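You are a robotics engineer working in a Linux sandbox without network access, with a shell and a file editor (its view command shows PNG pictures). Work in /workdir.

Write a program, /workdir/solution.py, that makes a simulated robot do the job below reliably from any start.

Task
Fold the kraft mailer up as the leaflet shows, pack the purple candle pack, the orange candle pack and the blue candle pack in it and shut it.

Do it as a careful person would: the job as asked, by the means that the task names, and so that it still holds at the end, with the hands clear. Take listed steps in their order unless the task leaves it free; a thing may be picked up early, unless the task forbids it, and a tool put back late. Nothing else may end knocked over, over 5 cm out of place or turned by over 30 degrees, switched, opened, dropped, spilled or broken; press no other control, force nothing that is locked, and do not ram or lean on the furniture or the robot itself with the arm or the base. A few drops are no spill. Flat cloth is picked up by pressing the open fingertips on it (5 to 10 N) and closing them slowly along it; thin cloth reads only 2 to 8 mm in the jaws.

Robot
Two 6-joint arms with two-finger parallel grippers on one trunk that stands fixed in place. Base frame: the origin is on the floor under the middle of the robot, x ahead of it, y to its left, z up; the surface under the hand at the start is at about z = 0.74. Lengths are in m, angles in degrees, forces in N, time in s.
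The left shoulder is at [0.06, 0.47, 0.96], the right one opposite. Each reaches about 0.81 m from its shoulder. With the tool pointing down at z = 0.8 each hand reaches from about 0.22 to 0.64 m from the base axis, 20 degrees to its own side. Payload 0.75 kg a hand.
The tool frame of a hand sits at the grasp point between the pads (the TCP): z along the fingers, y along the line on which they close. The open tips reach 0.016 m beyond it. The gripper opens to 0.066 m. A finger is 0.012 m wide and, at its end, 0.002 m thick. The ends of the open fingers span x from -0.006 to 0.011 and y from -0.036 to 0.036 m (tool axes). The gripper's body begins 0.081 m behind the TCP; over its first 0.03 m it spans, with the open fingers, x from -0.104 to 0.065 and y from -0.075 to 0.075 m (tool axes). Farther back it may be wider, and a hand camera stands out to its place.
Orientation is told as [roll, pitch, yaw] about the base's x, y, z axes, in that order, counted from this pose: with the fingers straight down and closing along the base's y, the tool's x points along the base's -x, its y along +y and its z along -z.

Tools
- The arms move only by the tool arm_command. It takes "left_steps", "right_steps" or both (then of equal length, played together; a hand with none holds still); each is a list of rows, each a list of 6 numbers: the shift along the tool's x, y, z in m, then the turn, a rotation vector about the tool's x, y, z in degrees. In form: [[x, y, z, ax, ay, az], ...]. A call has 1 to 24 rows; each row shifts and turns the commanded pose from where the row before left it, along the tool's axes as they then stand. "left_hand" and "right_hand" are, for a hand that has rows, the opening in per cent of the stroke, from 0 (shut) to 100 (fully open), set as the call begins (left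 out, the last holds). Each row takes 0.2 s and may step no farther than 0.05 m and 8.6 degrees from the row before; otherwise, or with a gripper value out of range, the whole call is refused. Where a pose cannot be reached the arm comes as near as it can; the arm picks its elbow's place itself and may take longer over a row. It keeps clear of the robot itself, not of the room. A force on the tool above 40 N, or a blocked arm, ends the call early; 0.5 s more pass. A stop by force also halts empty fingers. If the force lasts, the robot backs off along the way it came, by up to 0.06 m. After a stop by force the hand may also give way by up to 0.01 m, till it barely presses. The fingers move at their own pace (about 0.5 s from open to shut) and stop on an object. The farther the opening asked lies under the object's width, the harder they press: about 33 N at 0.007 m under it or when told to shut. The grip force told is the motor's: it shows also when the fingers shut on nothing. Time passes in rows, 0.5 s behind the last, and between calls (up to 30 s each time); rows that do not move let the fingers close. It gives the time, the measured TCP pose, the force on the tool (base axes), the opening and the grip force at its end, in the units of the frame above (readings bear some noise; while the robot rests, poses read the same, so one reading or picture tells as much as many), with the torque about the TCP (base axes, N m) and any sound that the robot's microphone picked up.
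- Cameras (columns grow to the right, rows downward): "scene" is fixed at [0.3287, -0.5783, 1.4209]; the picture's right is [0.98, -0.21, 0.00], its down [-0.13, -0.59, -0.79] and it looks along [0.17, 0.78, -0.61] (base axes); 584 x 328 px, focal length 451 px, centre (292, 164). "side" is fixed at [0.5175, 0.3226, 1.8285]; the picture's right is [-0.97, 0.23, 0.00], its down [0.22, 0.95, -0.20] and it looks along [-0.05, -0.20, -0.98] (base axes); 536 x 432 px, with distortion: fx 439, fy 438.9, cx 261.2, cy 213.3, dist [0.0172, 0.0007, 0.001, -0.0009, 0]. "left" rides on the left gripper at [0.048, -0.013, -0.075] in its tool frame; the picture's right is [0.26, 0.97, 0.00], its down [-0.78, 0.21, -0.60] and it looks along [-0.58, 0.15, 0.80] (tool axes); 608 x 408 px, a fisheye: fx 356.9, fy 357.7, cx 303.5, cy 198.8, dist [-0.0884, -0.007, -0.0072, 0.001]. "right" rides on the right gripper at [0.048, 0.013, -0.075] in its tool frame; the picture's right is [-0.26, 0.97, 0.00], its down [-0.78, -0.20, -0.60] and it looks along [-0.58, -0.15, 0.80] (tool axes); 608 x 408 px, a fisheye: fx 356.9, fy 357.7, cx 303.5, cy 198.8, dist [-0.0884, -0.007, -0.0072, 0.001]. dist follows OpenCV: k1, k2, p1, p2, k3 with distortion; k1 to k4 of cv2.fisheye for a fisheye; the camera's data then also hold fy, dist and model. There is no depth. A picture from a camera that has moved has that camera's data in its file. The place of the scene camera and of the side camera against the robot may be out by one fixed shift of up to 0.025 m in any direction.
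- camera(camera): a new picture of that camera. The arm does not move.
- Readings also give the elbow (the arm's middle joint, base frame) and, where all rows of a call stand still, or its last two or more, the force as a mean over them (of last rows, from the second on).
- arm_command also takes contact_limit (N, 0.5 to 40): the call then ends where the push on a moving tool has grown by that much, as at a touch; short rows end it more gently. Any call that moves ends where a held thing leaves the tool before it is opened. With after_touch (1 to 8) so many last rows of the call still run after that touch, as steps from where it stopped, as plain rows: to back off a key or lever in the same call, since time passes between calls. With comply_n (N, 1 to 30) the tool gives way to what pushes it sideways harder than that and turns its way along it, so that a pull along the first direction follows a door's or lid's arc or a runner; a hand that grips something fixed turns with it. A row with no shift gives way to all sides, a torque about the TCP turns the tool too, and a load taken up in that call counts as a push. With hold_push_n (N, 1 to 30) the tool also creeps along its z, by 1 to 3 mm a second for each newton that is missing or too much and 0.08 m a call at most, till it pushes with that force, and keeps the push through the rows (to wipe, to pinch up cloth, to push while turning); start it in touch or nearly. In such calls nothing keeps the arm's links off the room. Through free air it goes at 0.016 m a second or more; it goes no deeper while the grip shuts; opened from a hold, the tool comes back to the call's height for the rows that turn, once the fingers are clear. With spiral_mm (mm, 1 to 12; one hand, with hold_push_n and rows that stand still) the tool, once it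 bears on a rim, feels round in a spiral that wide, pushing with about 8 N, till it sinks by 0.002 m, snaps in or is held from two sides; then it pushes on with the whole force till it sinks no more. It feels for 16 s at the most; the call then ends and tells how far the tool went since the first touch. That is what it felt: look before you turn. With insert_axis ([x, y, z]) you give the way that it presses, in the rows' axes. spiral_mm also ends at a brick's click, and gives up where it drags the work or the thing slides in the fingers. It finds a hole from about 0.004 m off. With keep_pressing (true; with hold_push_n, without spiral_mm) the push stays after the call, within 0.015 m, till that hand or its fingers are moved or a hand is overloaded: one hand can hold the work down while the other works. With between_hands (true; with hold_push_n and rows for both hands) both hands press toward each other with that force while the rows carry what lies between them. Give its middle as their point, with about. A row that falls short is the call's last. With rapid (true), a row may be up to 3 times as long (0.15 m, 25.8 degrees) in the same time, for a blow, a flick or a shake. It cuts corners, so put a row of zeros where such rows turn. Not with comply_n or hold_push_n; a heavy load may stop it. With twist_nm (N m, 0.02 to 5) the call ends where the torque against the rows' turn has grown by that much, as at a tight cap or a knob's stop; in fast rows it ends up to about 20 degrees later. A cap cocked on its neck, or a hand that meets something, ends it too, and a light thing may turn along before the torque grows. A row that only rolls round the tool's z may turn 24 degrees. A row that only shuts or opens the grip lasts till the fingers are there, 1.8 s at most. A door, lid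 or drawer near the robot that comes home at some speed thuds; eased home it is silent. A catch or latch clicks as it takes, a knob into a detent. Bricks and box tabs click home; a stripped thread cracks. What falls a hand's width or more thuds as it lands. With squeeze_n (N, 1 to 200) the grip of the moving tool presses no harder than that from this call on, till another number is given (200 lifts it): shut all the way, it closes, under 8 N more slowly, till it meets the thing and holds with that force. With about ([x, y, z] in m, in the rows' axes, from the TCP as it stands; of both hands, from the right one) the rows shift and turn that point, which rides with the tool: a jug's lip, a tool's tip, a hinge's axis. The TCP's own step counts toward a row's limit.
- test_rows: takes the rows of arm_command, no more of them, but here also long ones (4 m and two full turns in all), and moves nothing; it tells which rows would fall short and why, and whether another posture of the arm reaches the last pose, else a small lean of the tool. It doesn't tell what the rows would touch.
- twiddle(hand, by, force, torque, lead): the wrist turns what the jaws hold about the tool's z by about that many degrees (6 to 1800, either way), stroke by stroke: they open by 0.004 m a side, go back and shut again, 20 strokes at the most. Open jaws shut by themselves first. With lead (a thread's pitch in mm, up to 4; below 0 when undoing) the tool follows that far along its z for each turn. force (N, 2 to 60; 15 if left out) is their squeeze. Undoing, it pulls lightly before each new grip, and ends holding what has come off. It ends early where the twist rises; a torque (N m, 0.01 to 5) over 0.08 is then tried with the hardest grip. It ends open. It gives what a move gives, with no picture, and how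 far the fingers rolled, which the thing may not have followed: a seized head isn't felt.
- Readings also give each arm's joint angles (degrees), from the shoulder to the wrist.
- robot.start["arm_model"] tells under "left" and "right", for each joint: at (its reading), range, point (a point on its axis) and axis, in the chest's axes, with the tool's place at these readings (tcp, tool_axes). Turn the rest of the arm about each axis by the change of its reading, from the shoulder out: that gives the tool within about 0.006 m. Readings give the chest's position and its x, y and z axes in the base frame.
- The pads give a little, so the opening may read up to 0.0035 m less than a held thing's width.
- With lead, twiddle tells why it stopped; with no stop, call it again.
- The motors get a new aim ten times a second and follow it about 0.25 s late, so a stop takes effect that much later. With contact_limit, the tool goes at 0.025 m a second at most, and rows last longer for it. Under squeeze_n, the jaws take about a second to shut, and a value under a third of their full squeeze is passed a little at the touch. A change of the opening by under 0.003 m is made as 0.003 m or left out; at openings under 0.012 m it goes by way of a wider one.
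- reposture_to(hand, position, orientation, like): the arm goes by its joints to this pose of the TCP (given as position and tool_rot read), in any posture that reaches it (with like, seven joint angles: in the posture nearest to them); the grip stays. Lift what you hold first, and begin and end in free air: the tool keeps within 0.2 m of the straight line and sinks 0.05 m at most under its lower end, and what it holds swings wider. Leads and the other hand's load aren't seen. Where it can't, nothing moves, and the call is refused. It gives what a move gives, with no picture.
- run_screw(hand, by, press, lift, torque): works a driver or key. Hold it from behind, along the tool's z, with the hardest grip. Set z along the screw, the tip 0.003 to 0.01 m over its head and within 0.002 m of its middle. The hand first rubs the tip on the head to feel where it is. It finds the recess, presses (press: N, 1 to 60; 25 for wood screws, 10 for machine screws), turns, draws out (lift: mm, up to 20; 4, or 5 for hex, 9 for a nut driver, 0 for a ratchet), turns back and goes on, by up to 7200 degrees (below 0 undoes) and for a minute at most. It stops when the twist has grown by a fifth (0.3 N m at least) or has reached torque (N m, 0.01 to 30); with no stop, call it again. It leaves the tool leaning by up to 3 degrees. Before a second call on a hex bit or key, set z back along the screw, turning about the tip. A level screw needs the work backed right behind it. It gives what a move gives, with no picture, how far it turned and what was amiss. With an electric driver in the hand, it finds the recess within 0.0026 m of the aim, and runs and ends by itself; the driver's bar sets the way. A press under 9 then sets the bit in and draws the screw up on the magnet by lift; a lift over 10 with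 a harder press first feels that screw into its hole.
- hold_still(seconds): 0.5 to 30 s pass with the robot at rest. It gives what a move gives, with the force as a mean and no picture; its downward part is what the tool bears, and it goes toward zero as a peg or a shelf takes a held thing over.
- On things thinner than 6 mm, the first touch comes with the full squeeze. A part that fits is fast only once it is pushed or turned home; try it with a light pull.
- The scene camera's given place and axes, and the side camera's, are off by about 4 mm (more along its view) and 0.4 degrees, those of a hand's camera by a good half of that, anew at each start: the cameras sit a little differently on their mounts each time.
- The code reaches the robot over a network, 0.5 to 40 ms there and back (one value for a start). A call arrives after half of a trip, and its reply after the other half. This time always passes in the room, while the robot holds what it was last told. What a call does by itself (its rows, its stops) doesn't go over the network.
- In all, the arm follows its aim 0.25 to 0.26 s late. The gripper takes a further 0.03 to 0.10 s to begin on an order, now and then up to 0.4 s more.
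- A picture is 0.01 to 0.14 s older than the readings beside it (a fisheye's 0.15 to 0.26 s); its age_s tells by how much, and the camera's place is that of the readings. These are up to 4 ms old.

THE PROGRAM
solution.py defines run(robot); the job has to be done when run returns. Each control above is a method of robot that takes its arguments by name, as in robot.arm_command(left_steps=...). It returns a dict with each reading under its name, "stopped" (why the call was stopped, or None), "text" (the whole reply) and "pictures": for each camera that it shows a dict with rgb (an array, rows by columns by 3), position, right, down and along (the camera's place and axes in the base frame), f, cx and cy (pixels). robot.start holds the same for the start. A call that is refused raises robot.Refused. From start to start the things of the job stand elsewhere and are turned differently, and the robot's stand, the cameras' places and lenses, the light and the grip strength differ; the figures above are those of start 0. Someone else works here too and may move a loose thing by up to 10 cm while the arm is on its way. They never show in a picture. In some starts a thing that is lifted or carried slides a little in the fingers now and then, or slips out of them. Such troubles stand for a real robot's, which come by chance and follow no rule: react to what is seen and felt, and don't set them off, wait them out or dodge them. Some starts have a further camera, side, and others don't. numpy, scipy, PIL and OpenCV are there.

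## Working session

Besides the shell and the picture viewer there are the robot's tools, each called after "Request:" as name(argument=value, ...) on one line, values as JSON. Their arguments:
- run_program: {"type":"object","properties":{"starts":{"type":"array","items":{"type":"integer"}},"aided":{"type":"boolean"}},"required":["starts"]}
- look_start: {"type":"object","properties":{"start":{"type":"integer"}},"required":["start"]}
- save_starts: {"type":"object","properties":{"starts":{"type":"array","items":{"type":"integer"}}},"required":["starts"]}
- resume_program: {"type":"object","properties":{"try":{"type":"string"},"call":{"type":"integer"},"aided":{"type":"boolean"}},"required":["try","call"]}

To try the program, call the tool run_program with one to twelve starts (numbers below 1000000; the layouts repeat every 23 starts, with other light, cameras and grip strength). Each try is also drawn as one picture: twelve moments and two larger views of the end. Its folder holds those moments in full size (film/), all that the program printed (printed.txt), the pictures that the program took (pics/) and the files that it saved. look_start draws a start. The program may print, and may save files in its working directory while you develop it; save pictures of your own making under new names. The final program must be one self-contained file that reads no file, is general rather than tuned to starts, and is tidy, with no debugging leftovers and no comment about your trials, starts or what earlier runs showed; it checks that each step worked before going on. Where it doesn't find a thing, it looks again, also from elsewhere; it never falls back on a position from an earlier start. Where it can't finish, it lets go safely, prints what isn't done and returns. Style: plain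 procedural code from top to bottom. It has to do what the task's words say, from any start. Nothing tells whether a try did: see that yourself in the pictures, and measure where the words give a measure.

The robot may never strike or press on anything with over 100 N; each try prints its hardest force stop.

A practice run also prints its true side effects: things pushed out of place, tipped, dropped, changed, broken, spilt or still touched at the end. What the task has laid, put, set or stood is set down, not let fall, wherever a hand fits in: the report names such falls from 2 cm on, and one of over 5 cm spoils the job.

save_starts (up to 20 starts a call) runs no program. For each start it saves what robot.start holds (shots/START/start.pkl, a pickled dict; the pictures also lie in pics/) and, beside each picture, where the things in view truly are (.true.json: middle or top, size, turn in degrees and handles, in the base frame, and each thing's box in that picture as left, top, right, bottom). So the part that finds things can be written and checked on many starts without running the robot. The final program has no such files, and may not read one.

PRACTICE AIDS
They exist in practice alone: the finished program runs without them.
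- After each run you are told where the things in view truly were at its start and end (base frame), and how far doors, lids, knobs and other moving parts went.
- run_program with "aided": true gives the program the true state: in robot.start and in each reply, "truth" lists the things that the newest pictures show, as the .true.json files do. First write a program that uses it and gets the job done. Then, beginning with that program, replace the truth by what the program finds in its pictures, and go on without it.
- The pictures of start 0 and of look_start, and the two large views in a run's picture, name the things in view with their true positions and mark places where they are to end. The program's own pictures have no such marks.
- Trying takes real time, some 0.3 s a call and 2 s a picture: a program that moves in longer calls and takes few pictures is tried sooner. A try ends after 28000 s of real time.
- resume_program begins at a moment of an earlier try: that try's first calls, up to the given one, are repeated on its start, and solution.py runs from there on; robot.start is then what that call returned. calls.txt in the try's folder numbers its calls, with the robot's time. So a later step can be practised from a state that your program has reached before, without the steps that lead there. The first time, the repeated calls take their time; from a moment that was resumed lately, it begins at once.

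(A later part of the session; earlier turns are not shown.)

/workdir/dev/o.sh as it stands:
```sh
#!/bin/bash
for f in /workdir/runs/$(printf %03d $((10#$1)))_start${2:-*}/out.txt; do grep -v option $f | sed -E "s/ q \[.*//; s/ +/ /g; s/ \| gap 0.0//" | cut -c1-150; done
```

Request:
run_program(starts=[0,3,12,14,16,22], aided=true)

```text
start 0: the program ran to its end; ended at 597 s after 483 calls; force stops 0; side effects: none; picture: runs/082_start0/film.png
truly, at the start (base frame, m): kraft mailer middle [0.428, 0.267, 0.741], turned -56.0 degrees; candle pack middle [0.304, -0.091, 0.787], turned -89.0 degrees; kraft mailer inside top [0.431, 0.269, 0.743], turned -56.0 degrees; candle pack middle [0.368, -0.09, 0.787], turned -89.0 degrees; candle pack middle [0.432, -0.089, 0.787], turned -89.0 degrees; kraft mailer front wall middle [0.356, 0.218, 0.741], turned to 0.0 degrees (shut 90.0, open 0.0); kraft mailer left front ear middle [0.288, 0.322, 0.741], turned to -0.0 degrees (shut 90.0, open 0.0); kraft mailer right front ear middle [0.427, 0.117, 0.741], turned to -0.0 degrees (shut 90.0, open 0.0); kraft mailer left outer wall middle [0.352, 0.379, 0.741], turned to -0.0 degrees (shut 90.0, open 0.0); kraft mailer right outer wall middle [0.504, 0.154, 0.741], turned to -0.0 degrees (shut 90.0, open 0.0); kraft mailer back wall middle [0.5, 0.315, 0.741], turned to -0.0 degrees (shut 90.0, open 0.0); kraft mailer left wall top middle [0.332, 0.409, 0.741], turned to 0.0 degrees (shut 90.0, open 0.0); order rack middle [0.368, -0.09, 0.756], turned -89.0 degrees; kraft mailer right wall top middle [0.524, 0.124, 0.741], turned to 0.0 degrees (shut 90.0, open 0.0); kraft mailer left back ear middle [0.429, 0.417, 0.741], turned to 0.0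 degrees (shut 90.0, open 0.0); kraft mailer right back ear middle [0.568, 0.212, 0.741], turned to 0.0 degrees (shut 90.0, open 0.0)
truly, at the end (base frame, m): kraft mailer middle [0.401, 0.242, 0.741], turned -94.0 degrees; candle pack middle [0.303, -0.093, 0.787], turned -91.0 degrees; kraft mailer inside top [0.405, 0.242, 0.743], turned -94.0 degrees; candle pack middle [0.367, -0.099, 0.787], turned -92.0 degrees; candle pack middle [0.431, -0.099, 0.787], turned -91.0 degrees; kraft mailer left lid wing middle [0.492, 0.352, 0.855], turned to -1.5 degrees (shut 90.0, open 0.0); kraft mailer right lid wing middle [0.475, 0.121, 0.856], turned to 0.5 degrees (shut 90.0, open 0.0); kraft mailer left front ear middle [0.345, 0.368, 0.773], turned to 27.1 degrees (shut 90.0, open 0.0); kraft mailer tuck flap middle [0.502, 0.235, 0.934], turned to 0.1 degrees (shut 90.0, open 0.0); kraft mailer left back ear middle [0.472, 0.361, 0.771], turned to -1.4 degrees (shut 90.0, open 0.0); kraft mailer lid middle [0.483, 0.236, 0.855], turned to 1.1 degrees (shut 90.0, open 0.0); kraft mailer left outer wall middle [0.411, 0.378, 0.742], turned to 0.0 degrees (shut 90.0, open 0.0); kraft mailer left wall top middle [0.413, 0.414, 0.742], turned to -0.0 degrees (shut 90.0, open 0.0); kraft mailer left inner wall middle [0.416, 0.449, 0.742], turned to -0.0 degrees (shut 90.0, open 0.0); kraft mailer right front ear middle [0.319, 0.124, 0.766], turned to 0.5 degrees (shut 90.0, open 0.0); kraft mailer right back ear middle [0.454, 0.114, 0.771], turned to -1.3 degrees (shut 90.0, open 0.0)
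truly, parts that move: kraft mailer front wall turns from 90 (shut) to 0 (open) degrees: 0 at the start, -0.1 to 93.5 on the way, 51.9 at the end; kraft mailer left front ear turns from 90 (shut) to 0 (open) degrees: -0 at the start, -0 to 63.3 on the way, 27.1 at the end; kraft mailer right front ear turns from 90 (shut) to 0 (open) degrees: -0 at the start, -0.1 to 0.6 on the way, 0.5 at the end; kraft mailer left outer wall turns from 90 (shut) to 0 (open) degrees: -0 at the start, -0 to 0.4 on the way, 0 at the end; kraft mailer right outer wall turns from 90 (shut) to 0 (open) degrees: -0 at the start, -1.5 to 0.8 on the way, 0 at the end; kraft mailer back wall turns from 90 (shut) to 0 (open) degrees: -0 at the start, -0 to 76.1 on the way, 75.4 at the end; kraft mailer left wall top turns from 90 (shut) to 0 (open) degrees: 0 at the start, 0 to 0 on the way, -0 at the end; kraft mailer right wall top turns from 90 (shut) to 0 (open) degrees: 0 at the start, -0.2 to 0.8 on the way, -0 at the end
Trouble with creasing the back wall: the left arm finds no free way.
Trouble with creasing the back wall: the left arm finds no free way.
Trouble with creasing the back wall: the left arm finds no free way.

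start 3: the program ran to its end; ended at 603 s after 475 calls; force stops 1, the hardest at 40 N; side effects: none; picture: runs/082_start3/film.png
truly, at the start (base frame, m): kraft mailer middle [0.362, 0.038, 0.741], turned -51.0 degrees; candle pack middle [0.321, -0.263, 0.787], turned -179.0 degrees; kraft mailer inside top [0.365, 0.041, 0.743], turned -51.0 degrees; candle pack middle [0.322, -0.327, 0.787], turned -179.0 degrees; candle pack middle [0.324, -0.391, 0.787], turned -179.0 degrees; kraft mailer front wall middle [0.295, -0.016, 0.741], turned to 0.0 degrees (shut 90.0, open 0.0); order rack middle [0.322, -0.327, 0.756], turned -179.0 degrees; kraft mailer left front ear middle [0.218, 0.08, 0.741], turned to -0.0 degrees (shut 90.0, open 0.0); kraft mailer right front ear middle [0.374, -0.112, 0.741], turned to -0.0 degrees (shut 90.0, open 0.0); kraft mailer left outer wall middle [0.277, 0.144, 0.741], turned to -0.0 degrees (shut 90.0, open 0.0); red t-shirt middle [0.67, -0.457, 0.767], its own corners (two of the hem, then the upper outer ends) [[0.644, -0.534, 0.745], [0.567, -0.38, 0.745], [0.695, -0.393, 0.745], [0.683, -0.478, 0.745]], the middle of its top edge [0.697, -0.39, 0.746], 19% lying open; kraft mailer right outer wall middle [0.448, -0.067, 0.741], turned to -0.0 degrees (shut 90.0, open 0.0); kraft mailer back wall middle [0.43, 0.093, 0.741], turned to -0.0 degrees (shut 90.0, open 0.0); kraft mailer left wall top middle [0.254, 0.171, 0.741], turned to -0.0 degrees (shut 90.0, open 0.0); plastic tray middle [0.65, -0.47, 0.758], turned -90.0 degrees; kraft mailer left back ear middle [0.35, 0.188, 0.741], turned to 0.0 degrees (shut 90.0, open 0.0)
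truly, at the end (base frame, m): kraft mailer middle [0.393, 0.244, 0.741], turned -93.0 degrees; candle pack middle [0.321, -0.263, 0.787], turned -179.0 degrees; kraft mailer inside top [0.397, 0.244, 0.743], turned -93.0 degrees; candle pack middle [0.322, -0.327, 0.787], turned -179.0 degrees; candle pack middle [0.324, -0.391, 0.787], turned -179.0 degrees; kraft mailer left lid wing middle [0.485, 0.355, 0.855], turned to -1.4 degrees (shut 90.0, open 0.0); kraft mailer right lid wing middle [0.473, 0.124, 0.855], turned to 0.0 degrees (shut 90.0, open 0.0); kraft mailer left front ear middle [0.334, 0.368, 0.773], turned to 26.8 degrees (shut 90.0, open 0.0); kraft mailer tuck flap middle [0.499, 0.239, 0.933], turned to 0.2 degrees (shut 90.0, open 0.0); kraft mailer left back ear middle [0.462, 0.364, 0.771], turned to -0.3 degrees (shut 90.0, open 0.0); kraft mailer lid middle [0.478, 0.24, 0.855], turned to 0.9 degrees (shut 90.0, open 0.0); kraft mailer left outer wall middle [0.4, 0.38, 0.742], turned to 0.1 degrees (shut 90.0, open 0.0); kraft mailer left wall top middle [0.402, 0.415, 0.742], turned to -0.0 degrees (shut 90.0, open 0.0); kraft mailer right front ear middle [0.314, 0.124, 0.766], turned to 0.3 degrees (shut 90.0, open 0.0); kraft mailer left inner wall middle [0.403, 0.451, 0.742], turned to -0.0 degrees (shut 90.0, open 0.0); kraft mailer right back ear middle [0.45, 0.117, 0.771], turned to 0.0 degrees (shut 90.0, open 0.0)
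truly, parts that move: kraft mailer front wall turns from 90 (shut) to 0 (open) degrees: 0 at the start, 0 to 94.1 on the way, 51.4 at the end; kraft mailer left front ear turns from 90 (shut) to 0 (open) degrees: -0 at the start, -0 to 60.1 on the way, 26.8 at the end; kraft mailer right front ear turns from 90 (shut) to 0 (open) degrees: -0 at the start, -0.1 to 0.3 on the way, 0.3 at the end; kraft mailer left outer wall turns from 90 (shut) to 0 (open) degrees: -0 at the start, -0 to 0.3 on the way, 0.1 at the end; kraft mailer right outer wall turns from 90 (shut) to 0 (open) degrees: -0 at the start, -1.4 to 0.5 on the way, 0 at the end; kraft mailer back wall turns from 90 (shut) to 0 (open) degrees: -0 at the start, -0 to 74.6 on the way, 74.3 at the end; kraft mailer left wall top turns from 90 (shut) to 0 (open) degrees: -0 at the start, -0 to 0.1 on the way, -0 at the end; kraft mailer left back ear turns from 90 (shut) to 0 (open) degrees: 0 at the start, -0.3 to 0.2 on the way, -0.3 at the end
Trouble with placing the blank: the arm was stopped: stopped in row 4 (left hand): the force on the tool passed its limit at 40 N (the readings are from after the stop); the commanded pose is now the measured one.
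Trouble with creasing the back wall: the left arm finds no free way.
Trouble with creasing the back wall: the left arm finds no free way.
Trouble with creasing the back wall: the left arm finds no free way.

start 12: the program ran to its end; ended at 564 s after 431 calls; force stops 0; side effects: none; picture: runs/082_start12/film.png
truly, at the start (base frame, m): kraft mailer middle [0.398, 0.108, 0.741], turned -59.0 degrees; candle pack middle [0.369, -0.212, 0.787], turned -88.0 degrees; kraft mailer inside top [0.401, 0.11, 0.743], turned -59.0 degrees; candle pack middle [0.433, -0.21, 0.787], turned -88.0 degrees; candle pack middle [0.497, -0.209, 0.787], turned -88.0 degrees; order rack middle [0.433, -0.21, 0.756], turned -88.0 degrees; kraft mailer right front ear middle [0.387, -0.042, 0.741], turned to -0.0 degrees (shut 90.0, open 0.0); kraft mailer front wall middle [0.323, 0.064, 0.741], turned to 0.0 degrees (shut 90.0, open 0.0); kraft mailer left front ear middle [0.261, 0.171, 0.741], turned to -0.0 degrees (shut 90.0, open 0.0); kraft mailer left outer wall middle [0.328, 0.225, 0.741], turned to -0.0 degrees (shut 90.0, open 0.0); kraft mailer right inner wall middle [0.503, -0.07, 0.741], turned to 0.0 degrees (shut 90.0, open 0.0); kraft mailer right wall top middle [0.485, -0.04, 0.741], turned to 0.0 degrees (shut 90.0, open 0.0); kraft mailer left wall top middle [0.31, 0.256, 0.741], turned to -0.0 degrees (shut 90.0, open 0.0); kraft mailer right outer wall middle [0.467, -0.009, 0.741], turned to -0.0 degrees (shut 90.0, open 0.0); kraft mailer back wall middle [0.472, 0.152, 0.741], turned to -0.0 degrees (shut 90.0, open 0.0); kraft mailer left back ear middle [0.408, 0.258, 0.741], turned to 0.0 degrees (shut 90.0, open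 0.0)
truly, at the end (base frame, m): kraft mailer middle [0.382, 0.246, 0.741], turned -93.0 degrees; candle pack middle [0.369, -0.212, 0.787], turned -88.0 degrees; kraft mailer inside top [0.386, 0.245, 0.743], turned -93.0 degrees; candle pack middle [0.433, -0.21, 0.787], turned -88.0 degrees; candle pack middle [0.497, -0.209, 0.787], turned -88.0 degrees; kraft mailer left lid wing middle [0.478, 0.357, 0.853], turned to -3.4 degrees (shut 90.0, open 0.0); kraft mailer right lid wing middle [0.465, 0.125, 0.854], turned to 0.3 degrees (shut 90.0, open 0.0); kraft mailer left front ear middle [0.323, 0.37, 0.773], turned to 27.6 degrees (shut 90.0, open 0.0); kraft mailer tuck flap middle [0.495, 0.24, 0.931], turned to 0.1 degrees (shut 90.0, open 0.0); kraft mailer left back ear middle [0.452, 0.366, 0.771], turned to -0.8 degrees (shut 90.0, open 0.0); kraft mailer lid middle [0.471, 0.241, 0.854], turned to 0.5 degrees (shut 90.0, open 0.0); kraft mailer left outer wall middle [0.389, 0.381, 0.742], turned to 0.0 degrees (shut 90.0, open 0.0); kraft mailer left wall top middle [0.39, 0.417, 0.742], turned to 0.0 degrees (shut 90.0, open 0.0); kraft mailer left inner wall middle [0.392, 0.452, 0.742], turned to 0.0 degrees (shut 90.0, open 0.0); kraft mailer right front ear middle [0.303, 0.126, 0.766], turned to 0.4 degrees (shut 90.0, open 0.0); kraft mailer right back ear middle [0.44, 0.119, 0.771], turned to -0.9 degrees (shut 90.0, open 0.0)
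truly, parts that move: kraft mailer right front ear turns from 90 (shut) to 0 (open) degrees: -0 at the start, -0.1 to 0.6 on the way, 0.4 at the end; kraft mailer front wall turns from 90 (shut) to 0 (open) degrees: 0 at the start, 0 to 93.3 on the way, 51.4 at the end; kraft mailer left front ear turns from 90 (shut) to 0 (open) degrees: -0 at the start, -0 to 62.4 on the way, 27.6 at the end; kraft mailer left outer wall turns from 90 (shut) to 0 (open) degrees: -0 at the start, -0 to 0.1 on the way, 0 at the end; kraft mailer right inner wall turns from 90 (shut) to 0 (open) degrees: 0 at the start, 0 to 0.6 on the way, 0.2 at the end; kraft mailer right wall top turns from 90 (shut) to 0 (open) degrees: 0 at the start, -0.2 to 0.3 on the way, -0.1 at the end; kraft mailer left wall top turns from 90 (shut) to 0 (open) degrees: -0 at the start, -0 to 0.1 on the way, 0 at the end; kraft mailer right outer wall turns from 90 (shut) to 0 (open) degrees: -0 at the start, -0.1 to 1.9 on the way, 0 at the end
Trouble with creasing the back wall: the left hand finds no room to work.
Trouble with creasing the back wall: the left hand finds no room to work.
Trouble with creasing the back wall: the left hand finds no room to work.

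start 14: the program ran to its end; ended at 576 s after 415 calls; force stops 0; side effects: pack rack was pushed out of place; picture: runs/082_start14/film.png
truly, at the start (base frame, m): kraft mailer middle [0.46, 0.298, 0.741], turned -55.0 degrees; candle pack middle [0.396, -0.132, 0.787], turned -30.0 degrees; kraft mailer inside top [0.463, 0.301, 0.743], turned -55.0 degrees; candle pack middle [0.429, -0.077, 0.787], turned -30.0 degrees; candle pack middle [0.461, -0.021, 0.787], turned -30.0 degrees; order rack middle [0.429, -0.077, 0.756], turned -30.0 degrees; kraft mailer front wall middle [0.389, 0.249, 0.741], turned to 0.0 degrees (shut 90.0, open 0.0); kraft mailer left front ear middle [0.319, 0.352, 0.741], turned to -0.0 degrees (shut 90.0, open 0.0); kraft mailer right front ear middle [0.46, 0.148, 0.741], turned to -0.0 degrees (shut 90.0, open 0.0); kraft mailer left outer wall middle [0.383, 0.41, 0.741], turned to -0.0 degrees (shut 90.0, open 0.0); kraft mailer right outer wall middle [0.537, 0.186, 0.741], turned to -0.0 degrees (shut 90.0, open 0.0); kraft mailer left wall top middle [0.362, 0.44, 0.741], turned to 0.0 degrees (shut 90.0, open 0.0); kraft mailer back wall middle [0.531, 0.348, 0.741], turned to -0.0 degrees (shut 90.0, open 0.0); kraft mailer right wall top middle [0.557, 0.157, 0.741], turned to 0.0 degrees (shut 90.0, open 0.0); kraft mailer left inner wall middle [0.342, 0.469, 0.741], turned to 0.0 degrees (shut 90.0, open 0.0); kraft mailer left back ear middle [0.46, 0.449, 0.741], turned to 0.0 degrees (shut 90.0, open 0.0)
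truly, at the end (base frame, m): kraft mailer middle [0.381, 0.235, 0.741], turned -101.0 degrees; candle pack middle [0.371, -0.187, 0.787], turned -34.0 degrees; kraft mailer inside top [0.385, 0.234, 0.743], turned -101.0 degrees; candle pack middle [0.407, -0.135, 0.787], turned -34.0 degrees; candle pack middle [0.45, -0.087, 0.787], turned -34.0 degrees; kraft mailer right lid wing middle [0.443, 0.104, 0.854], turned to 0.5 degrees (shut 90.0, open 0.0); kraft mailer left lid wing middle [0.49, 0.332, 0.854], turned to -1.8 degrees (shut 90.0, open 0.0); kraft mailer left front ear middle [0.341, 0.367, 0.773], turned to 27.3 degrees (shut 90.0, open 0.0); kraft mailer tuck flap middle [0.488, 0.214, 0.933], turned to 0.2 degrees (shut 90.0, open 0.0); kraft mailer left back ear middle [0.467, 0.344, 0.771], turned to -0.8 degrees (shut 90.0, open 0.0); kraft mailer lid middle [0.466, 0.218, 0.854], turned to 0.7 degrees (shut 90.0, open 0.0); kraft mailer right back ear middle [0.418, 0.102, 0.771], turned to 0.5 degrees (shut 90.0, open 0.0); kraft mailer left outer wall middle [0.408, 0.369, 0.742], turned to 0.1 degrees (shut 90.0, open 0.0); kraft mailer left wall top middle [0.415, 0.404, 0.742], turned to -0.0 degrees (shut 90.0, open 0.0); kraft mailer left inner wall middle [0.422, 0.438, 0.742], turned to -0.0 degrees (shut 90.0, open 0.0); kraft mailer right inner wall middle [0.34, 0.032, 0.742], turned to 0.2 degrees (shut 90.0, open 0.0)
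truly, parts that move: kraft mailer front wall turns from 90 (shut) to 0 (open) degrees: 0 at the start, 0 to 94.2 on the way, 51.2 at the end; kraft mailer left front ear turns from 90 (shut) to 0 (open) degrees: -0 at the start, -0 to 63.7 on the way, 27.3 at the end; kraft mailer right front ear turns from 90 (shut) to 0 (open) degrees: -0 at the start, -0.1 to 0.2 on the way, -0 at the end; kraft mailer left outer wall turns from 90 (shut) to 0 (open) degrees: -0 at the start, -0 to 0.6 on the way, 0.1 at the end; kraft mailer right outer wall turns from 90 (shut) to 0 (open) degrees: -0 at the start, -2.7 to 0.7 on the way, 0 at the end; kraft mailer left wall top turns from 90 (shut) to 0 (open) degrees: 0 at the start, 0 to 0 on the way, -0 at the end; kraft mailer back wall turns from 90 (shut) to 0 (open) degrees: -0 at the start, -0 to 73.9 on the way, 73.5 at the end; kraft mailer right wall top turns from 90 (shut) to 0 (open) degrees: 0 at the start, -0.2 to 1.9 on the way, -0 at the end
Trouble with creasing the back wall: the left hand finds no room to work.
Trouble with creasing the back wall: the left hand finds no room to work.
Trouble with creasing the back wall: the left hand finds no room to work.

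start 16: the program ran to its end; ended at 605 s after 459 calls; force stops 0; side effects: none; picture: runs/082_start16/film.png
truly, at the start (base frame, m): kraft mailer middle [0.347, 0.079, 0.741], turned -63.0 degrees; candle pack middle [0.3, -0.26, 0.787], turned -90.0 degrees; kraft mailer inside top [0.35, 0.081, 0.743], turned -63.0 degrees; candle pack middle [0.364, -0.259, 0.787], turned -90.0 degrees; candle pack middle [0.428, -0.259, 0.787], turned -90.0 degrees; order rack middle [0.364, -0.259, 0.756], turned -90.0 degrees; kraft mailer front wall middle [0.27, 0.039, 0.741], turned to 0.0 degrees (shut 90.0, open 0.0); kraft mailer back wall middle [0.424, 0.119, 0.741], turned to -0.0 degrees (shut 90.0, open 0.0); kraft mailer right outer wall middle [0.409, -0.042, 0.741], turned to -0.0 degrees (shut 90.0, open 0.0); kraft mailer right front ear middle [0.328, -0.07, 0.741], turned to -0.0 degrees (shut 90.0, open 0.0); red t-shirt middle [0.67, -0.407, 0.767], its own corners (two of the hem, then the upper outer ends) [[0.644, -0.484, 0.745], [0.567, -0.329, 0.745], [0.696, -0.342, 0.745], [0.683, -0.428, 0.745]], the middle of its top edge [0.697, -0.34, 0.746], 19% lying open; kraft mailer right back ear middle [0.479, 0.008, 0.741], turned to 0.0 degrees (shut 90.0, open 0.0); plastic tray middle [0.65, -0.42, 0.758], turned -90.0 degrees; kraft mailer left outer wall middle [0.284, 0.2, 0.741], turned to -0.0 degrees (shut 90.0, open 0.0); kraft mailer right wall top middle [0.425, -0.074, 0.741], turned to 0.0 degrees (shut 90.0, open 0.0); kraft mailer left front ear middle [0.214, 0.15, 0.741], turned to -0.0 degrees (shut 90.0, open 0.0)
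truly, at the end (base frame, m): kraft mailer middle [0.384, 0.245, 0.741], turned -92.0 degrees; candle pack middle [0.3, -0.26, 0.787], turned -90.0 degrees; kraft mailer inside top [0.388, 0.244, 0.743], turned -92.0 degrees; candle pack middle [0.364, -0.259, 0.787], turned -90.0 degrees; candle pack middle [0.428, -0.259, 0.787], turned -90.0 degrees; kraft mailer left lid wing middle [0.471, 0.357, 0.856], turned to -2.0 degrees (shut 90.0, open 0.0); kraft mailer right lid wing middle [0.461, 0.126, 0.856], turned to 0.0 degrees (shut 90.0, open 0.0); kraft mailer left front ear middle [0.324, 0.368, 0.773], turned to 27.4 degrees (shut 90.0, open 0.0); kraft mailer tuck flap middle [0.483, 0.241, 0.935], turned to 0.2 degrees (shut 90.0, open 0.0); kraft mailer left back ear middle [0.451, 0.366, 0.772], turned to -1.4 degrees (shut 90.0, open 0.0); kraft mailer lid middle [0.465, 0.242, 0.856], turned to 1.2 degrees (shut 90.0, open 0.0); kraft mailer left outer wall middle [0.389, 0.38, 0.742], turned to 0.1 degrees (shut 90.0, open 0.0); kraft mailer left wall top middle [0.391, 0.416, 0.742], turned to -0.0 degrees (shut 90.0, open 0.0); kraft mailer left inner wall middle [0.392, 0.452, 0.742], turned to 0.0 degrees (shut 90.0, open 0.0); kraft mailer right front ear middle [0.306, 0.124, 0.766], turned to -0.0 degrees (shut 90.0, open 0.0); kraft mailer right back ear middle [0.442, 0.119, 0.772], turned to -1.4 degrees (shut 90.0, open 0.0)
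truly, parts that move: kraft mailer front wall turns from 90 (shut) to 0 (open) degrees: 0 at the start, 0 to 94.2 on the way, 51.4 at the end; kraft mailer back wall turns from 90 (shut) to 0 (open) degrees: -0 at the start, -0 to 76.3 on the way, 76 at the end; kraft mailer right outer wall turns from 90 (shut) to 0 (open) degrees: -0 at the start, -1.7 to 0.8 on the way, 0 at the end; kraft mailer right front ear turns from 90 (shut) to 0 (open) degrees: -0 at the start, -0.1 to 0.2 on the way, -0 at the end; kraft mailer right back ear turns from 90 (shut) to 0 (open) degrees: 0 at the start, -1.7 to 0.8 on the way, -1.4 at the end; kraft mailer left outer wall turns from 90 (shut) to 0 (open) degrees: -0 at the start, -0 to 0.4 on the way, 0.1 at the end; kraft mailer right wall top turns from 90 (shut) to 0 (open) degrees: 0 at the start, -0.2 to 1.2 on the way, -0 at the end; kraft mailer left front ear turns from 90 (shut) to 0 (open) degrees: -0 at the start, -0 to 60.3 on the way, 27.4 at the end
Trouble with creasing the back wall: the left arm finds no free way.
Trouble with creasing the back wall: the left arm finds no free way.
Trouble with creasing the back wall: the left arm finds no free way.

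start 22: the program ran to its end; ended at 574 s after 398 calls; force stops 0; side effects: none; picture: runs/082_start22/film.png
truly, at the start (base frame, m): kraft mailer middle [0.385, 0.007, 0.741], turned -55.0 degrees; candle pack middle [0.293, -0.28, 0.787], turned -102.0 degrees; kraft mailer inside top [0.389, 0.009, 0.743], turned -55.0 degrees; candle pack middle [0.355, -0.292, 0.787], turned -102.0 degrees; candle pack middle [0.418, -0.305, 0.787], turned -102.0 degrees; order rack middle [0.355, -0.292, 0.756], turned -102.0 degrees; kraft mailer front wall middle [0.314, -0.043, 0.741], turned to 0.0 degrees (shut 90.0, open 0.0); kraft mailer left outer wall middle [0.308, 0.118, 0.741], turned to -0.0 degrees (shut 90.0, open 0.0); kraft mailer back wall middle [0.456, 0.056, 0.741], turned to -0.0 degrees (shut 90.0, open 0.0); kraft mailer left front ear middle [0.245, 0.06, 0.741], turned to -0.0 degrees (shut 90.0, open 0.0); kraft mailer left back ear middle [0.384, 0.157, 0.741], turned to 0.0 degrees (shut 90.0, open 0.0); kraft mailer left wall top middle [0.287, 0.148, 0.741], turned to 0.0 degrees (shut 90.0, open 0.0); kraft mailer left inner wall middle [0.267, 0.177, 0.741], turned to 0.0 degrees (shut 90.0, open 0.0); kraft mailer right outer wall middle [0.463, -0.105, 0.741], turned to -0.0 degrees (shut 90.0, open 0.0); kraft mailer right front ear middle [0.386, -0.144, 0.741], turned to -0.0 degrees (shut 90.0, open 0.0); kraft mailer lid middle [0.526, 0.104, 0.741], turned to -0.0 degrees (shut 90.0, open 0.0)
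truly, at the end (base frame, m): kraft mailer middle [0.392, 0.238, 0.742], turned -94.0 degrees; candle pack middle [0.293, -0.28, 0.787], turned -102.0 degrees; kraft mailer inside top [0.396, 0.238, 0.743], turned -94.0 degrees; candle pack middle [0.355, -0.292, 0.787], turned -102.0 degrees; candle pack middle [0.418, -0.305, 0.787], turned -102.0 degrees; kraft mailer left lid wing middle [0.483, 0.348, 0.855], turned to -1.5 degrees (shut 90.0, open 0.0); kraft mailer right lid wing middle [0.468, 0.117, 0.855], turned to 0.4 degrees (shut 90.0, open 0.0); kraft mailer left front ear middle [0.335, 0.363, 0.773], turned to 27.6 degrees (shut 90.0, open 0.0); kraft mailer tuck flap middle [0.494, 0.231, 0.934], turned to 0.2 degrees (shut 90.0, open 0.0); kraft mailer left back ear middle [0.462, 0.357, 0.771], turned to -0.6 degrees (shut 90.0, open 0.0); kraft mailer lid middle [0.475, 0.233, 0.855], turned to 1.1 degrees (shut 90.0, open 0.0); kraft mailer left outer wall middle [0.401, 0.373, 0.742], turned to 0.0 degrees (shut 90.0, open 0.0); kraft mailer left wall top middle [0.403, 0.409, 0.742], turned to -0.0 degrees (shut 90.0, open 0.0); kraft mailer right front ear middle [0.311, 0.119, 0.766], turned to 0.2 degrees (shut 90.0, open 0.0); kraft mailer left inner wall middle [0.405, 0.444, 0.742], turned to -0.0 degrees (shut 90.0, open 0.0); kraft mailer right back ear middle [0.447, 0.11, 0.771], turned to -0.6 degrees (shut 90.0, open 0.0)
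truly, parts that move: kraft mailer front wall turns from 90 (shut) to 0 (open) degrees: 0 at the start, -0.1 to 93.5 on the way, 50.6 at the end; kraft mailer left outer wall turns from 90 (shut) to 0 (open) degrees: -0 at the start, -0 to 0.2 on the way, 0 at the end; kraft mailer back wall turns from 90 (shut) to 0 (open) degrees: -0 at the start, -0 to 75.6 on the way, 75.1 at the end; kraft mailer left front ear turns from 90 (shut) to 0 (open) degrees: -0 at the start, -0 to 62.7 on the way, 27.6 at the end; kraft mailer left back ear turns from 90 (shut) to 0 (open) degrees: 0 at the start, -0.6 to 0.1 on the way, -0.6 at the end; kraft mailer left wall top turns from 90 (shut) to 0 (open) degrees: 0 at the start, 0 to 0 on the way, -0 at the end; kraft mailer left inner wall turns from 90 (shut) to 0 (open) degrees: 0 at the start, 0 to 0 on the way, -0 at the end; kraft mailer right outer wall turns from 90 (shut) to 0 (open) degrees: -0 at the start, -0.7 to 1 on the way, -0 at the end
Trouble with creasing the back wall: the left arm finds no free way.
Trouble with creasing the back wall: the left arm finds no free way.
Trouble with creasing the back wall: the left arm finds no free way.
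```

```bash
cd /workdir; dev/o.sh 82 3; echo; dev/o.sh 82 14
```

```text
#0 t0 cameras ['scene', 'right', 'left', 'side']
#106 t156 [0] calibrated 18 slip 0.8 (365 35 -51) gauge [ 2.8 -3.1] [-0.4 -0.2 0.1 -0. -1.4 0.6] [ 0. 0.1 0.2 -2. 0.8 -1.4]
#118 t172 [1] rack (321 -330 1) (322 -327 -179) 100 0.90
#118 t172 MARK calibrated
#125 t177 [2] look (364 36 -51) d(-1 0 0) E(-0 1 -0) 839 0.87 
#132 t184 [3] look (365 35 -51) d(0 -0 0) E(-0 0 -0) 604 0.92 
#145 t199 [4] look (379 124 -66) d(-2 -9 -15) E(0 1 -1) 915 0.96 
#152 t207 [5] look (378 123 -66) d(1 -1 0) E(-1 -0 -1) 665 0.99 
#165 t222 [6] look (394 199 -80) d(8 -17 -14) E(2 1 -1) 992 0.99 
#172 t230 [7] look (394 198 -80) d(1 -1 0) E(1 0 -1) 688 0.99 
#177 t235 !! arm_command stopped in row 4 (left hand): the force on the tool passed its limit at 40 N (the readings are from after the stop); the comm
#177 t236 PRINT Trouble with placing the blank: the arm was stopped: stopped in row 4 (left hand): the force on the tool passed its limit at 40 N (the
#190 t250 [8] look (408 244 -83) d(-42 22 -3) E(1 1 0) 952 0.99 
#197 t258 [9] look (407 243 -83) d(1 -1 0) E(1 -0 0) 728 0.99 
#210 t272 [10] look (419 168 -89) d(19 5 -6) E(1 0 -1) 1068 0.99 
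#218 t282 [11] look (418 167 -89) d(1 -1 0) E(0 -1 -1) 659 0.99 
#231 t295 [12] look (415 248 -98) d(-0 1 -9) E(1 0 0) 981 0.99 
#238 t302 [13] look (414 248 -98) d(0 -1 0) E(0 -0 0) 687 0.99 
#251 t315 [14] look (423 193 -103) d(8 10 -5) E(1 1 -1) 1034 0.99 
#258 t322 [15] look (422 193 -102) d(1 -0 0) E(0 -0 -0) 651 0.99 
#271 t335 [16] look (417 244 -106) d(-9 -1 -4) E(1 1 -0) 953 0.99 
#280 t344 [17] look (416 244 -107) d(-0 -1 -0) E(0 1 -1) 826 0.99 
#282 t348 pin r 123 -78 8 | err -2 0 2 | F 6 0 27
#288 t352 [18] look (418 247 -107) d(-3 1 -0) E(1 2 -1) 582 0.99 
#296 t362 in l -133 -81 3 | err -2 -3 1 | F -12 3 -7 | gap 29.7
#297 t366 arc l -113 -81 34 | err -4 -3 0 | F -8 -4 9 | gap 29.4
#298 t366 arc l -111 -81 35 | err -5 -3 -0 | F -8 -1 6 | gap 29.4
#311 t383 [19] LOOK (416 244 -107) d(3 -1 0) E(2 2 -1) 896 0.99 Lfrea=32/31 1s
#320 t394 [20] look (416 245 -107) d(-1 0 -0) E(2 3 -1) 798 0.99 
#321 t396 entered l -126 -89 19 | err 1 -2 1 | F 2 -3 5 | gap 28.1
#330 t403 [21] look (411 238 -107) d(-0 -1 0) E(1 2 0) 771 0.99 
#333 t409 pin r 140 -2 7 | err -0 -2 1 | F 12 -2 26
#337 t420 [22] ~swung (407 240 -107) 
#351 t438 [23] LOOK (351 232 -104) d(2 2 -0) E(2 3 -0) 835 0.97 fr=51/52 Lfrea=27/27 2s
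#351 t438 MARK front
#358 t445 [24] look (350 232 -104) d(1 -1 0) E(1 2 -0) 818 0.97 
#360 t450 pin r 124 183 6 | err -1 -1 1 | F 4 -1 26
#368 t457 [25] look (348 231 -104) d(1 -1 0) E(-1 1 0) 554 0.97 
#377 t468 in l -133 183 3 | err -2 -1 1 | F -9 -2 0 | gap 29.0
#378 t471 arc l -117 182 34 | err -12 -2 -6 | F -11 -9 7 | gap 29.0
#379 t472 arc l -106 182 42 | err -14 -2 -3 | F -11 -9 11 | gap 29.0
#392 t490 [26] LOOK (349 230 -105) d(1 1 -1) E(1 2 -1) 876 0.96 Lwi=31 1s
#399 t499 [27] look (350 231 -105) d(-1 0 0) E(2 3 -1) 766 0.93 
#400 t501 entered l -127 172 24 | err -0 -0 2 | F -5 19 -6 | gap 27.7
#409 t510 [28] look (398 238 -95) d(2 -2 -1) E(-0 2 -1) 729 0.99 
#411 t514 pin r 167 -1 7 | err -1 -1 1 | F 5 -2 25
#415 t528 [29] ~swung (392 240 -93) ba=134 li=7
#424 t539 [30] LOOK (397 239 -93) d(-1 -2 1) E(2 2 -0) 701 0.98 ba=75/75 li=1/1 Lwi=-2/-1 3s
#424 t539 MARK back
#424 t539 PRINT Trouble with creasing the back wall: the left arm finds no free way.
#435 t554 [31] LOOK (397 239 -93) d(1 0 0) E(2 1 -0) 789 0.99 ba=75/74 li=1/1 Lbaea=-0/-0 Rbaea=-0/0 4s
#442 t562 [32] look (396 238 -93) d(0 -1 -0) E(1 0 -0) 763 0.98 
#444 t567 pin r 167 -0 7 | err -1 -0 1 | F 7 -5 26
#444 t567 PRINT Trouble with creasing the back wall: the left arm finds no free way.
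#455 t578 [33] LOOK (398 240 -93) d(-2 1 0) E(2 1 -0) 794 0.99 ba=75/74 li=1/1 Lbaea=-1/-0 Rbaea=-1/0 4s
#462 t587 [34] look (397 240 -93) d(0 -1 -0) E(1 1 -0) 767 0.98 
#464 t592 pin r 167 -1 7 | err -1 -1 1 | F 4 -3 25
#464 t592 PRINT Trouble with creasing the back wall: the left arm finds no free way.
#475 t603 [35] LOOK (398 242 -93) d(-2 1 0) E(2 1 -0) 791 0.98 ba=74/74 li=1/1 Lbaea=-1/-0 Rbaea=-0/0 4s
#475 t603 FAILED Trouble('creasing the back wall did not work') achieve:1784 < fold_walls:1839 < go:2049 < guarded:1970
#475 t603 real 671

#0 t0 cameras ['scene', 'right', 'left']
#100 t170 [0] calibrated 17 slip 0.7 (460 302 -55) gauge [-0.2 4.4] [-0.1 -0.1 0.1 1.7 0.5 4. ] [-0.2 0.3 -0.4 0.6 0.4 0.5]
#111 t184 [1] rack (429 -75 -30) (429 -77 -30) 95 0.85
#111 t184 MARK calibrated
#119 t191 [2] look (459 302 -55) d(-0 -0 0) E(-0 -0 -0) 604 0.99 
#125 t198 [3] look (459 302 -55) d(-0 -0 0) E(-1 -0 -0) 498 0.99 
#137 t211 [4] look (420 256 -67) d(-15 -3 -11) E(-0 -1 0) 516 0.94 
#143 t218 [5] look (419 255 -67) d(-0 -1 0) E(-1 -1 0) 428 0.94 
#155 t232 [6] look (427 206 -69) d(-2 13 -3) E(1 -0 -0) 526 0.97 
#162 t243 [7] look (427 205 -69) d(1 -1 0) E(0 -1 -0) 456 0.98 
#174 t256 [8] look (416 297 -79) d(-10 4 -10) E(-0 -0 -0) 651 0.99 
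#180 t262 [9] look (415 298 -79) d(-1 -0 -0) E(-1 0 -0) 475 0.98 
#192 t274 [10] look (419 233 -86) d(8 3 -7) E(1 -0 0) 585 0.98 
#198 t280 [11] look (419 233 -86) d(1 -0 0) E(1 -1 0) 428 0.98 
#210 t293 [12] look (419 329 -94) d(-15 5 -8) E(-1 -0 0) 657 0.98 
#216 t299 [13] look (419 330 -94) d(-1 -0 -0) E(-1 1 0) 453 0.98 
#228 t311 [14] look (421 261 -100) d(12 6 -6) E(0 0 0) 586 0.98 
#234 t319 [15] look (420 260 -100) d(1 -1 -0) E(-0 -0 0) 468 0.97 
#236 t323 pin r 124 -78 7 | err -1 -0 1 | F 6 -2 26
#241 t328 [16] look (420 261 -100) d(-0 -0 -0) E(-0 0 -0) 223 0.99 
#251 t340 in l -133 -81 3 | err -2 -3 0 | F -11 -0 -4 | gap 29.7
#252 t343 arc l -115 -80 33 | err -6 -2 -0 | F -11 -4 9 | gap 29.4
#253 t344 arc l -110 -80 36 | err -6 -2 0 | F -9 -4 8 | gap 29.7
#265 t362 [17] LOOK (420 258 -100) d(3 -0 1) E(1 0 0) 506 0.98 Lfrea=31/32 1s
#273 t372 [18] look (419 258 -100) d(-0 -0 -0) E(1 1 0) 333 0.98 
#274 t374 entered l -126 -89 20 | err 1 -2 2 | F 1 -3 3 | gap 27.9
#282 t382 [19] look (414 239 -107) d(-2 2 0) E(0 -0 0) 320 0.99 
#284 t386 pin r 139 -1 6 | err -1 -1 1 | F 7 -1 25
#288 t398 [20] ~swung (415 235 -107) 
#301 t415 [21] LOOK (350 233 -104) d(2 1 0) E(0 0 0) 566 0.95 fr=50/51 Lfrea=28/27 2s
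#301 t415 MARK front
#307 t422 [22] look (349 233 -104) d(-0 -1 -0) E(-1 0 -0) 493 0.95 
#309 t426 pin r 124 185 6 | err -1 1 0 | F 2 -2 24
#316 t434 [23] look (347 234 -104) d(-0 -2 -0) E(-2 1 -0) 169 0.94 
#326 t445 in l -133 182 3 | err -2 -2 1 | F -12 6 1 | gap 29.4
#327 t449 arc l -118 182 34 | err -14 -2 -7 | F -10 -9 7 | gap 29.4
#328 t450 arc l -109 183 41 | err -18 -1 -5 | F -11 -9 9 | gap 29.7
#340 t467 [24] LOOK (348 230 -104) d(3 2 -0) E(1 -0 1) 560 0.96 Lwi=31 1s
#346 t476 [25] look (348 233 -105) d(-2 -1 -0) E(0 2 0) 478 0.88 
#347 t478 entered l -126 171 24 | err 0 -1 2 | F -4 17 -6 | gap 27.9
#355 t486 [26] look (386 237 -102) d(3 -1 0) E(-2 1 0) 366 0.97 
#357 t491 pin r 167 -1 6 | err -1 -1 0 | F 5 -1 25
#361 t505 [27] ~swung (382 234 -101) ba=134 li=8
#369 t515 [28] LOOK (383 238 -100) d(-0 -3 1) E(1 -1 1) 306 0.96 ba=74/74 li=0/1 Lwi=0/-2 2s
#369 t515 MARK back
#369 t515 PRINT Trouble with creasing the back wall: the left hand finds no room to work.
#379 t528 [29] LOOK (383 238 -101) d(-0 -1 -0) E(1 -0 0) 497 0.97 ba=74/74 li=0/1 Lbaea=-1/-1 Rbaea=0/0 3s
#385 t536 [30] look (382 238 -101) d(0 -0 -0) E(0 -0 0) 374 0.96 
#387 t541 pin r 167 -1 6 | err -1 -1 0 | F 6 -3 24
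#387 t541 PRINT Trouble with creasing the back wall: the left hand finds no room to work.
#397 t552 [31] LOOK (381 239 -101) d(-1 -1 -1) E(1 -0 -0) 494 0.97 ba=74/73 li=1/1 Lbaea=-1/-1 Rbaea=1/0 3s
#403 t560 [32] look (381 239 -101) d(0 -1 -0) E(0 -1 -0) 373 0.96 
#405 t564 pin r 167 -0 6 | err -1 -0 1 | F 9 -3 25
#405 t564 PRINT Trouble with creasing the back wall: the left hand finds no room to work.
#415 t576 [33] LOOK (381 239 -101) d(-1 0 -0) E(1 -0 -0) 495 0.97 ba=74/73 li=1/1 Lbaea=-1/-1 Rbaea=1/0 3s
#415 t576 FAILED Trouble('creasing the back wall did not work') achieve:1784 < fold_walls:1839 < go:2049 < guarded:1970
#415 t576 real 612
```

```bash
cd /workdir; for s in 0 12 16 22; do echo == $s; dev/o.sh 82 $s | grep -E "calib|rack|LOOK|PRINT|FAIL|real|MARK|cameras"; done; grep option runs/082_start12/out.txt | tail -14
```

```text
== 0
#0 t0 cameras ['scene', 'right', 'left', 'side']
#102 t146 [0] calibrated 18 slip 0.9 (424 270 -55) gauge [-4.2 3. ] [ 0.7 -0.1 -0.2 -0.1 2.2 0.4] [ 0.1 0.1 -0.4 0.5 0.8 -1.8]
#114 t161 [1] rack (365 -87 -89) (368 -90 -89) 95 0.89
#114 t161 MARK calibrated
#322 t376 [21] LOOK (424 236 -108) d(2 -3 1) E(1 0 0) 936 0.98 Lfrea=31/31 1s
#361 t432 [25] LOOK (350 235 -104) d(0 0 -0) E(0 -0 1) 971 0.99 fr=52/52 Lfrea=27/27 2s
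#361 t432 MARK front
#399 t480 [28] LOOK (348 232 -104) d(3 0 -0) E(0 -1 1) 981 0.98 Lwi=31 2s
#432 t530 [32] LOOK (397 242 -93) d(-2 -3 1) E(1 -0 -0) 628 0.98 ba=76/76 li=2/1 Lwi=-2/-2 3s
#432 t530 MARK back
#432 t530 PRINT Trouble with creasing the back wall: the left arm finds no free way.
#443 t545 [33] LOOK (396 243 -94) d(-1 -1 -1) E(0 0 0) 810 0.98 ba=77/76 li=-0/1 Lbaea=-2/-1 Rbaea=-2/-1 4s
#452 t558 PRINT Trouble with creasing the back wall: the left arm finds no free way.
#463 t571 [35] LOOK (397 245 -94) d(-2 1 -0) E(-0 -0 0) 807 0.98 ba=77/76 li=-0/1 Lbaea=-2/-1 Rbaea=-2/-1 4s
#472 t584 PRINT Trouble with creasing the back wall: the left arm finds no free way.
#483 t596 [37] LOOK (397 245 -94) d(-0 0 -0) E(-0 0 0) 809 0.98 ba=77/76 li=-0/1 Lbaea=-3/-1 Rbaea=-2/-1 4s
#483 t596 FAILED Trouble('creasing the back wall did not work') achieve:1784 < fold_walls:1839 < go:2049 < guarded:1970
#483 t596 real 692
== 12
#0 t0 cameras ['scene', 'right', 'left', 'side']
#106 t178 [0] calibrated 18 slip 0.6 (405 106 -59) gauge [ 7.4 -2.2] [ 0.5 -0.3 0.2 -1.3 -2.3 -1.9] [-1.8 -0.2 -0.1 3.3 -0. 1.6]
#118 t193 [1] rack (438 -213 -89) (433 -210 -88) 94 0.85
#118 t193 MARK calibrated
#269 t348 [15] LOOK (419 226 -98) d(4 -1 0) E(1 1 0) 939 0.99 Lfrea=33/32 1s
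#308 t403 [19] LOOK (351 235 -103) d(-1 1 1) E(1 1 -0) 854 0.95 fr=51/52 Lfrea=28/28 2s
#308 t403 MARK front
#348 t455 [22] LOOK (349 234 -103) d(2 0 -0) E(1 2 -0) 923 0.92 Lwi=31 2s
#380 t504 [26] LOOK (391 241 -92) d(-0 -6 2) E(1 1 0) 705 0.98 ba=73/73 li=1/0 Lwi=-4/-3 2s
#380 t504 MARK back
#380 t504 PRINT Trouble with creasing the back wall: the left hand finds no room to work.
#391 t517 [27] LOOK (391 242 -92) d(-1 0 -0) E(1 2 0) 875 0.98 ba=74/73 li=-1/0 Lbaea=-2/-1 Rbaea=-2/-1 3s
#400 t530 PRINT Trouble with creasing the back wall: the left hand finds no room to work.
#411 t540 [29] LOOK (391 243 -92) d(-1 0 -0) E(0 1 -0) 877 0.98 ba=74/72 li=-0/0 Lbaea=-2/-1 Rbaea=-2/-1 4s
#420 t554 PRINT Trouble with creasing the back wall: the left hand finds no room to work.
#431 t564 [31] LOOK (391 245 -93) d(-2 0 -1) E(1 1 0) 867 0.98 ba=74/72 li=-1/0 Lbaea=-2/-1 Rbaea=-2/-1 4s
#431 t564 FAILED Trouble('creasing the back wall did not work') achieve:1784 < fold_walls:1839 < go:2049 < guarded:1970
#431 t564 real 615
== 16
#0 t0 cameras ['scene', 'right', 'left', 'side']
#105 t162 [0] calibrated 18 slip 0.9 (354 77 -63) gauge [ 7.1 -2. ] [ 0.7 -0.2 -0.1 -2.3 -2.1 -2.8] [-1. -0.2 -0.3 1.2 0.3 -0.6]
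#137 t203 [1] rack (369 -262 -90) (364 -259 -90) 89 0.81
#137 t203 MARK calibrated
#293 t382 [15] LOOK (425 213 -99) d(3 -1 0) E(1 1 -1) 939 0.99 Lfrea=31/31 1s
#332 t436 [19] LOOK (349 235 -104) d(1 -0 0) E(2 2 -1) 906 0.97 fr=50/51 Lfrea=29/27 2s
#332 t436 MARK front
#374 t488 [22] LOOK (346 232 -104) d(4 -0 -1) E(2 2 -1) 953 0.96 Lwi=31 2s
#407 t538 [26] LOOK (392 242 -93) d(-0 -4 1) E(1 1 -1) 688 0.99 ba=76/76 li=2/1 Lwi=-3/-2 3s
#407 t538 MARK back
#407 t538 PRINT Trouble with creasing the back wall: the left arm finds no free way.
#418 t553 [27] LOOK (392 242 -93) d(0 0 -0) E(1 1 -1) 864 0.98 ba=77/76 li=0/1 Lbaea=-2/-1 Rbaea=-2/-1 4s
#428 t567 PRINT Trouble with creasing the back wall: the left arm finds no free way.
#439 t580 [29] LOOK (393 243 -93) d(-1 1 -0) E(2 2 -1) 866 0.98 ba=77/76 li=0/1 Lbaea=-3/-1 Rbaea=-2/-1 4s
#448 t593 PRINT Trouble with creasing the back wall: the left arm finds no free way.
#459 t605 [31] LOOK (393 244 -93) d(-1 1 -0) E(2 1 -1) 856 0.98 ba=77/76 li=0/1 Lbaea=-3/-1 Rbaea=-2/-1 4s
#459 t605 FAILED Trouble('creasing the back wall did not work') achieve:1784 < fold_walls:1839 < go:2049 < guarded:1970
#459 t605 real 665
== 22
#0 t0 cameras ['scene', 'right', 'left']
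#98 t175 [0] calibrated 17 slip 1.5 (388 11 -55) gauge [3. 3.5] [-0.7 0.3 -0.2 3.9 0.5 1.2] [ 1.2 0.3 -0.8 -2. -1.5 0.6]
#109 t188 [1] rack (363 -291 79) (355 -292 -102) 104 0.94
#109 t188 MARK calibrated
#249 t358 [15] LOOK (417 256 -100) d(4 -1 1) E(-2 2 0) 626 0.99 Lfrea=37/32 1s
#285 t412 [19] LOOK (350 232 -104) d(3 1 0) E(-2 3 0) 560 0.97 fr=50/51 Lfrea=28/28 2s
#285 t412 MARK front
#323 t463 [22] LOOK (348 229 -104) d(2 2 -1) E(-2 2 0) 641 0.98 Lwi=30 1s
#352 t512 [26] LOOK (394 241 -93) d(0 -3 1) E(-2 3 0) 433 0.99 ba=76/76 li=1/1 Lwi=-3/-2 2s
#352 t512 MARK back
#352 t512 PRINT Trouble with creasing the back wall: the left arm finds no free way.
#362 t526 [27] LOOK (393 241 -93) d(0 -2 -1) E(-2 1 1) 506 0.99 ba=75/76 li=1/1 Lbaea=-1/-1 Rbaea=-1/-1 2s
#370 t538 PRINT Trouble with creasing the back wall: the left arm finds no free way.
#380 t549 [29] LOOK (393 241 -93) d(0 -0 -0) E(-2 2 1) 513 0.99 ba=75/76 li=1/1 Lbaea=-1/-1 Rbaea=-1/-1 3s
#388 t561 PRINT Trouble with creasing the back wall: the left arm finds no free way.
#398 t573 [31] LOOK (393 243 -93) d(-1 -0 -0) E(-2 1 1) 506 0.99 ba=75/75 li=1/1 Lbaea=-1/-1 Rbaea=-1/-1 3s
#398 t573 FAILED Trouble('creasing the back wall did not work') achieve:1784 < fold_walls:1839 < go:2049 < guarded:1970
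#398 t573 real 624
#229 t297   option (44, -113) card 8 arm -inf
#229 t297   option (44, -100) card 8 arm 18
#281 t365   option (44, -113) card 8 arm 6
#281 t365   option (44, -100) card 8 arm 16
#308 t403   option (44, -113) card 8 arm 8
#308 t403   option (44, -100) card 8 arm 4
#308 t403   option (44, -126) card 8 arm 10
#358 t470   option (44, -113) card 8 arm 6
#358 t470   option (44, -100) card 8 arm 19
#391 t517   option (44, -113) card 8 arm 6
#391 t517   option (44, -100) card 8 arm 19
#411 t540   option (44, -113) card 8 arm 5
#411 t540   option (44, -100) card 8 arm 19
```

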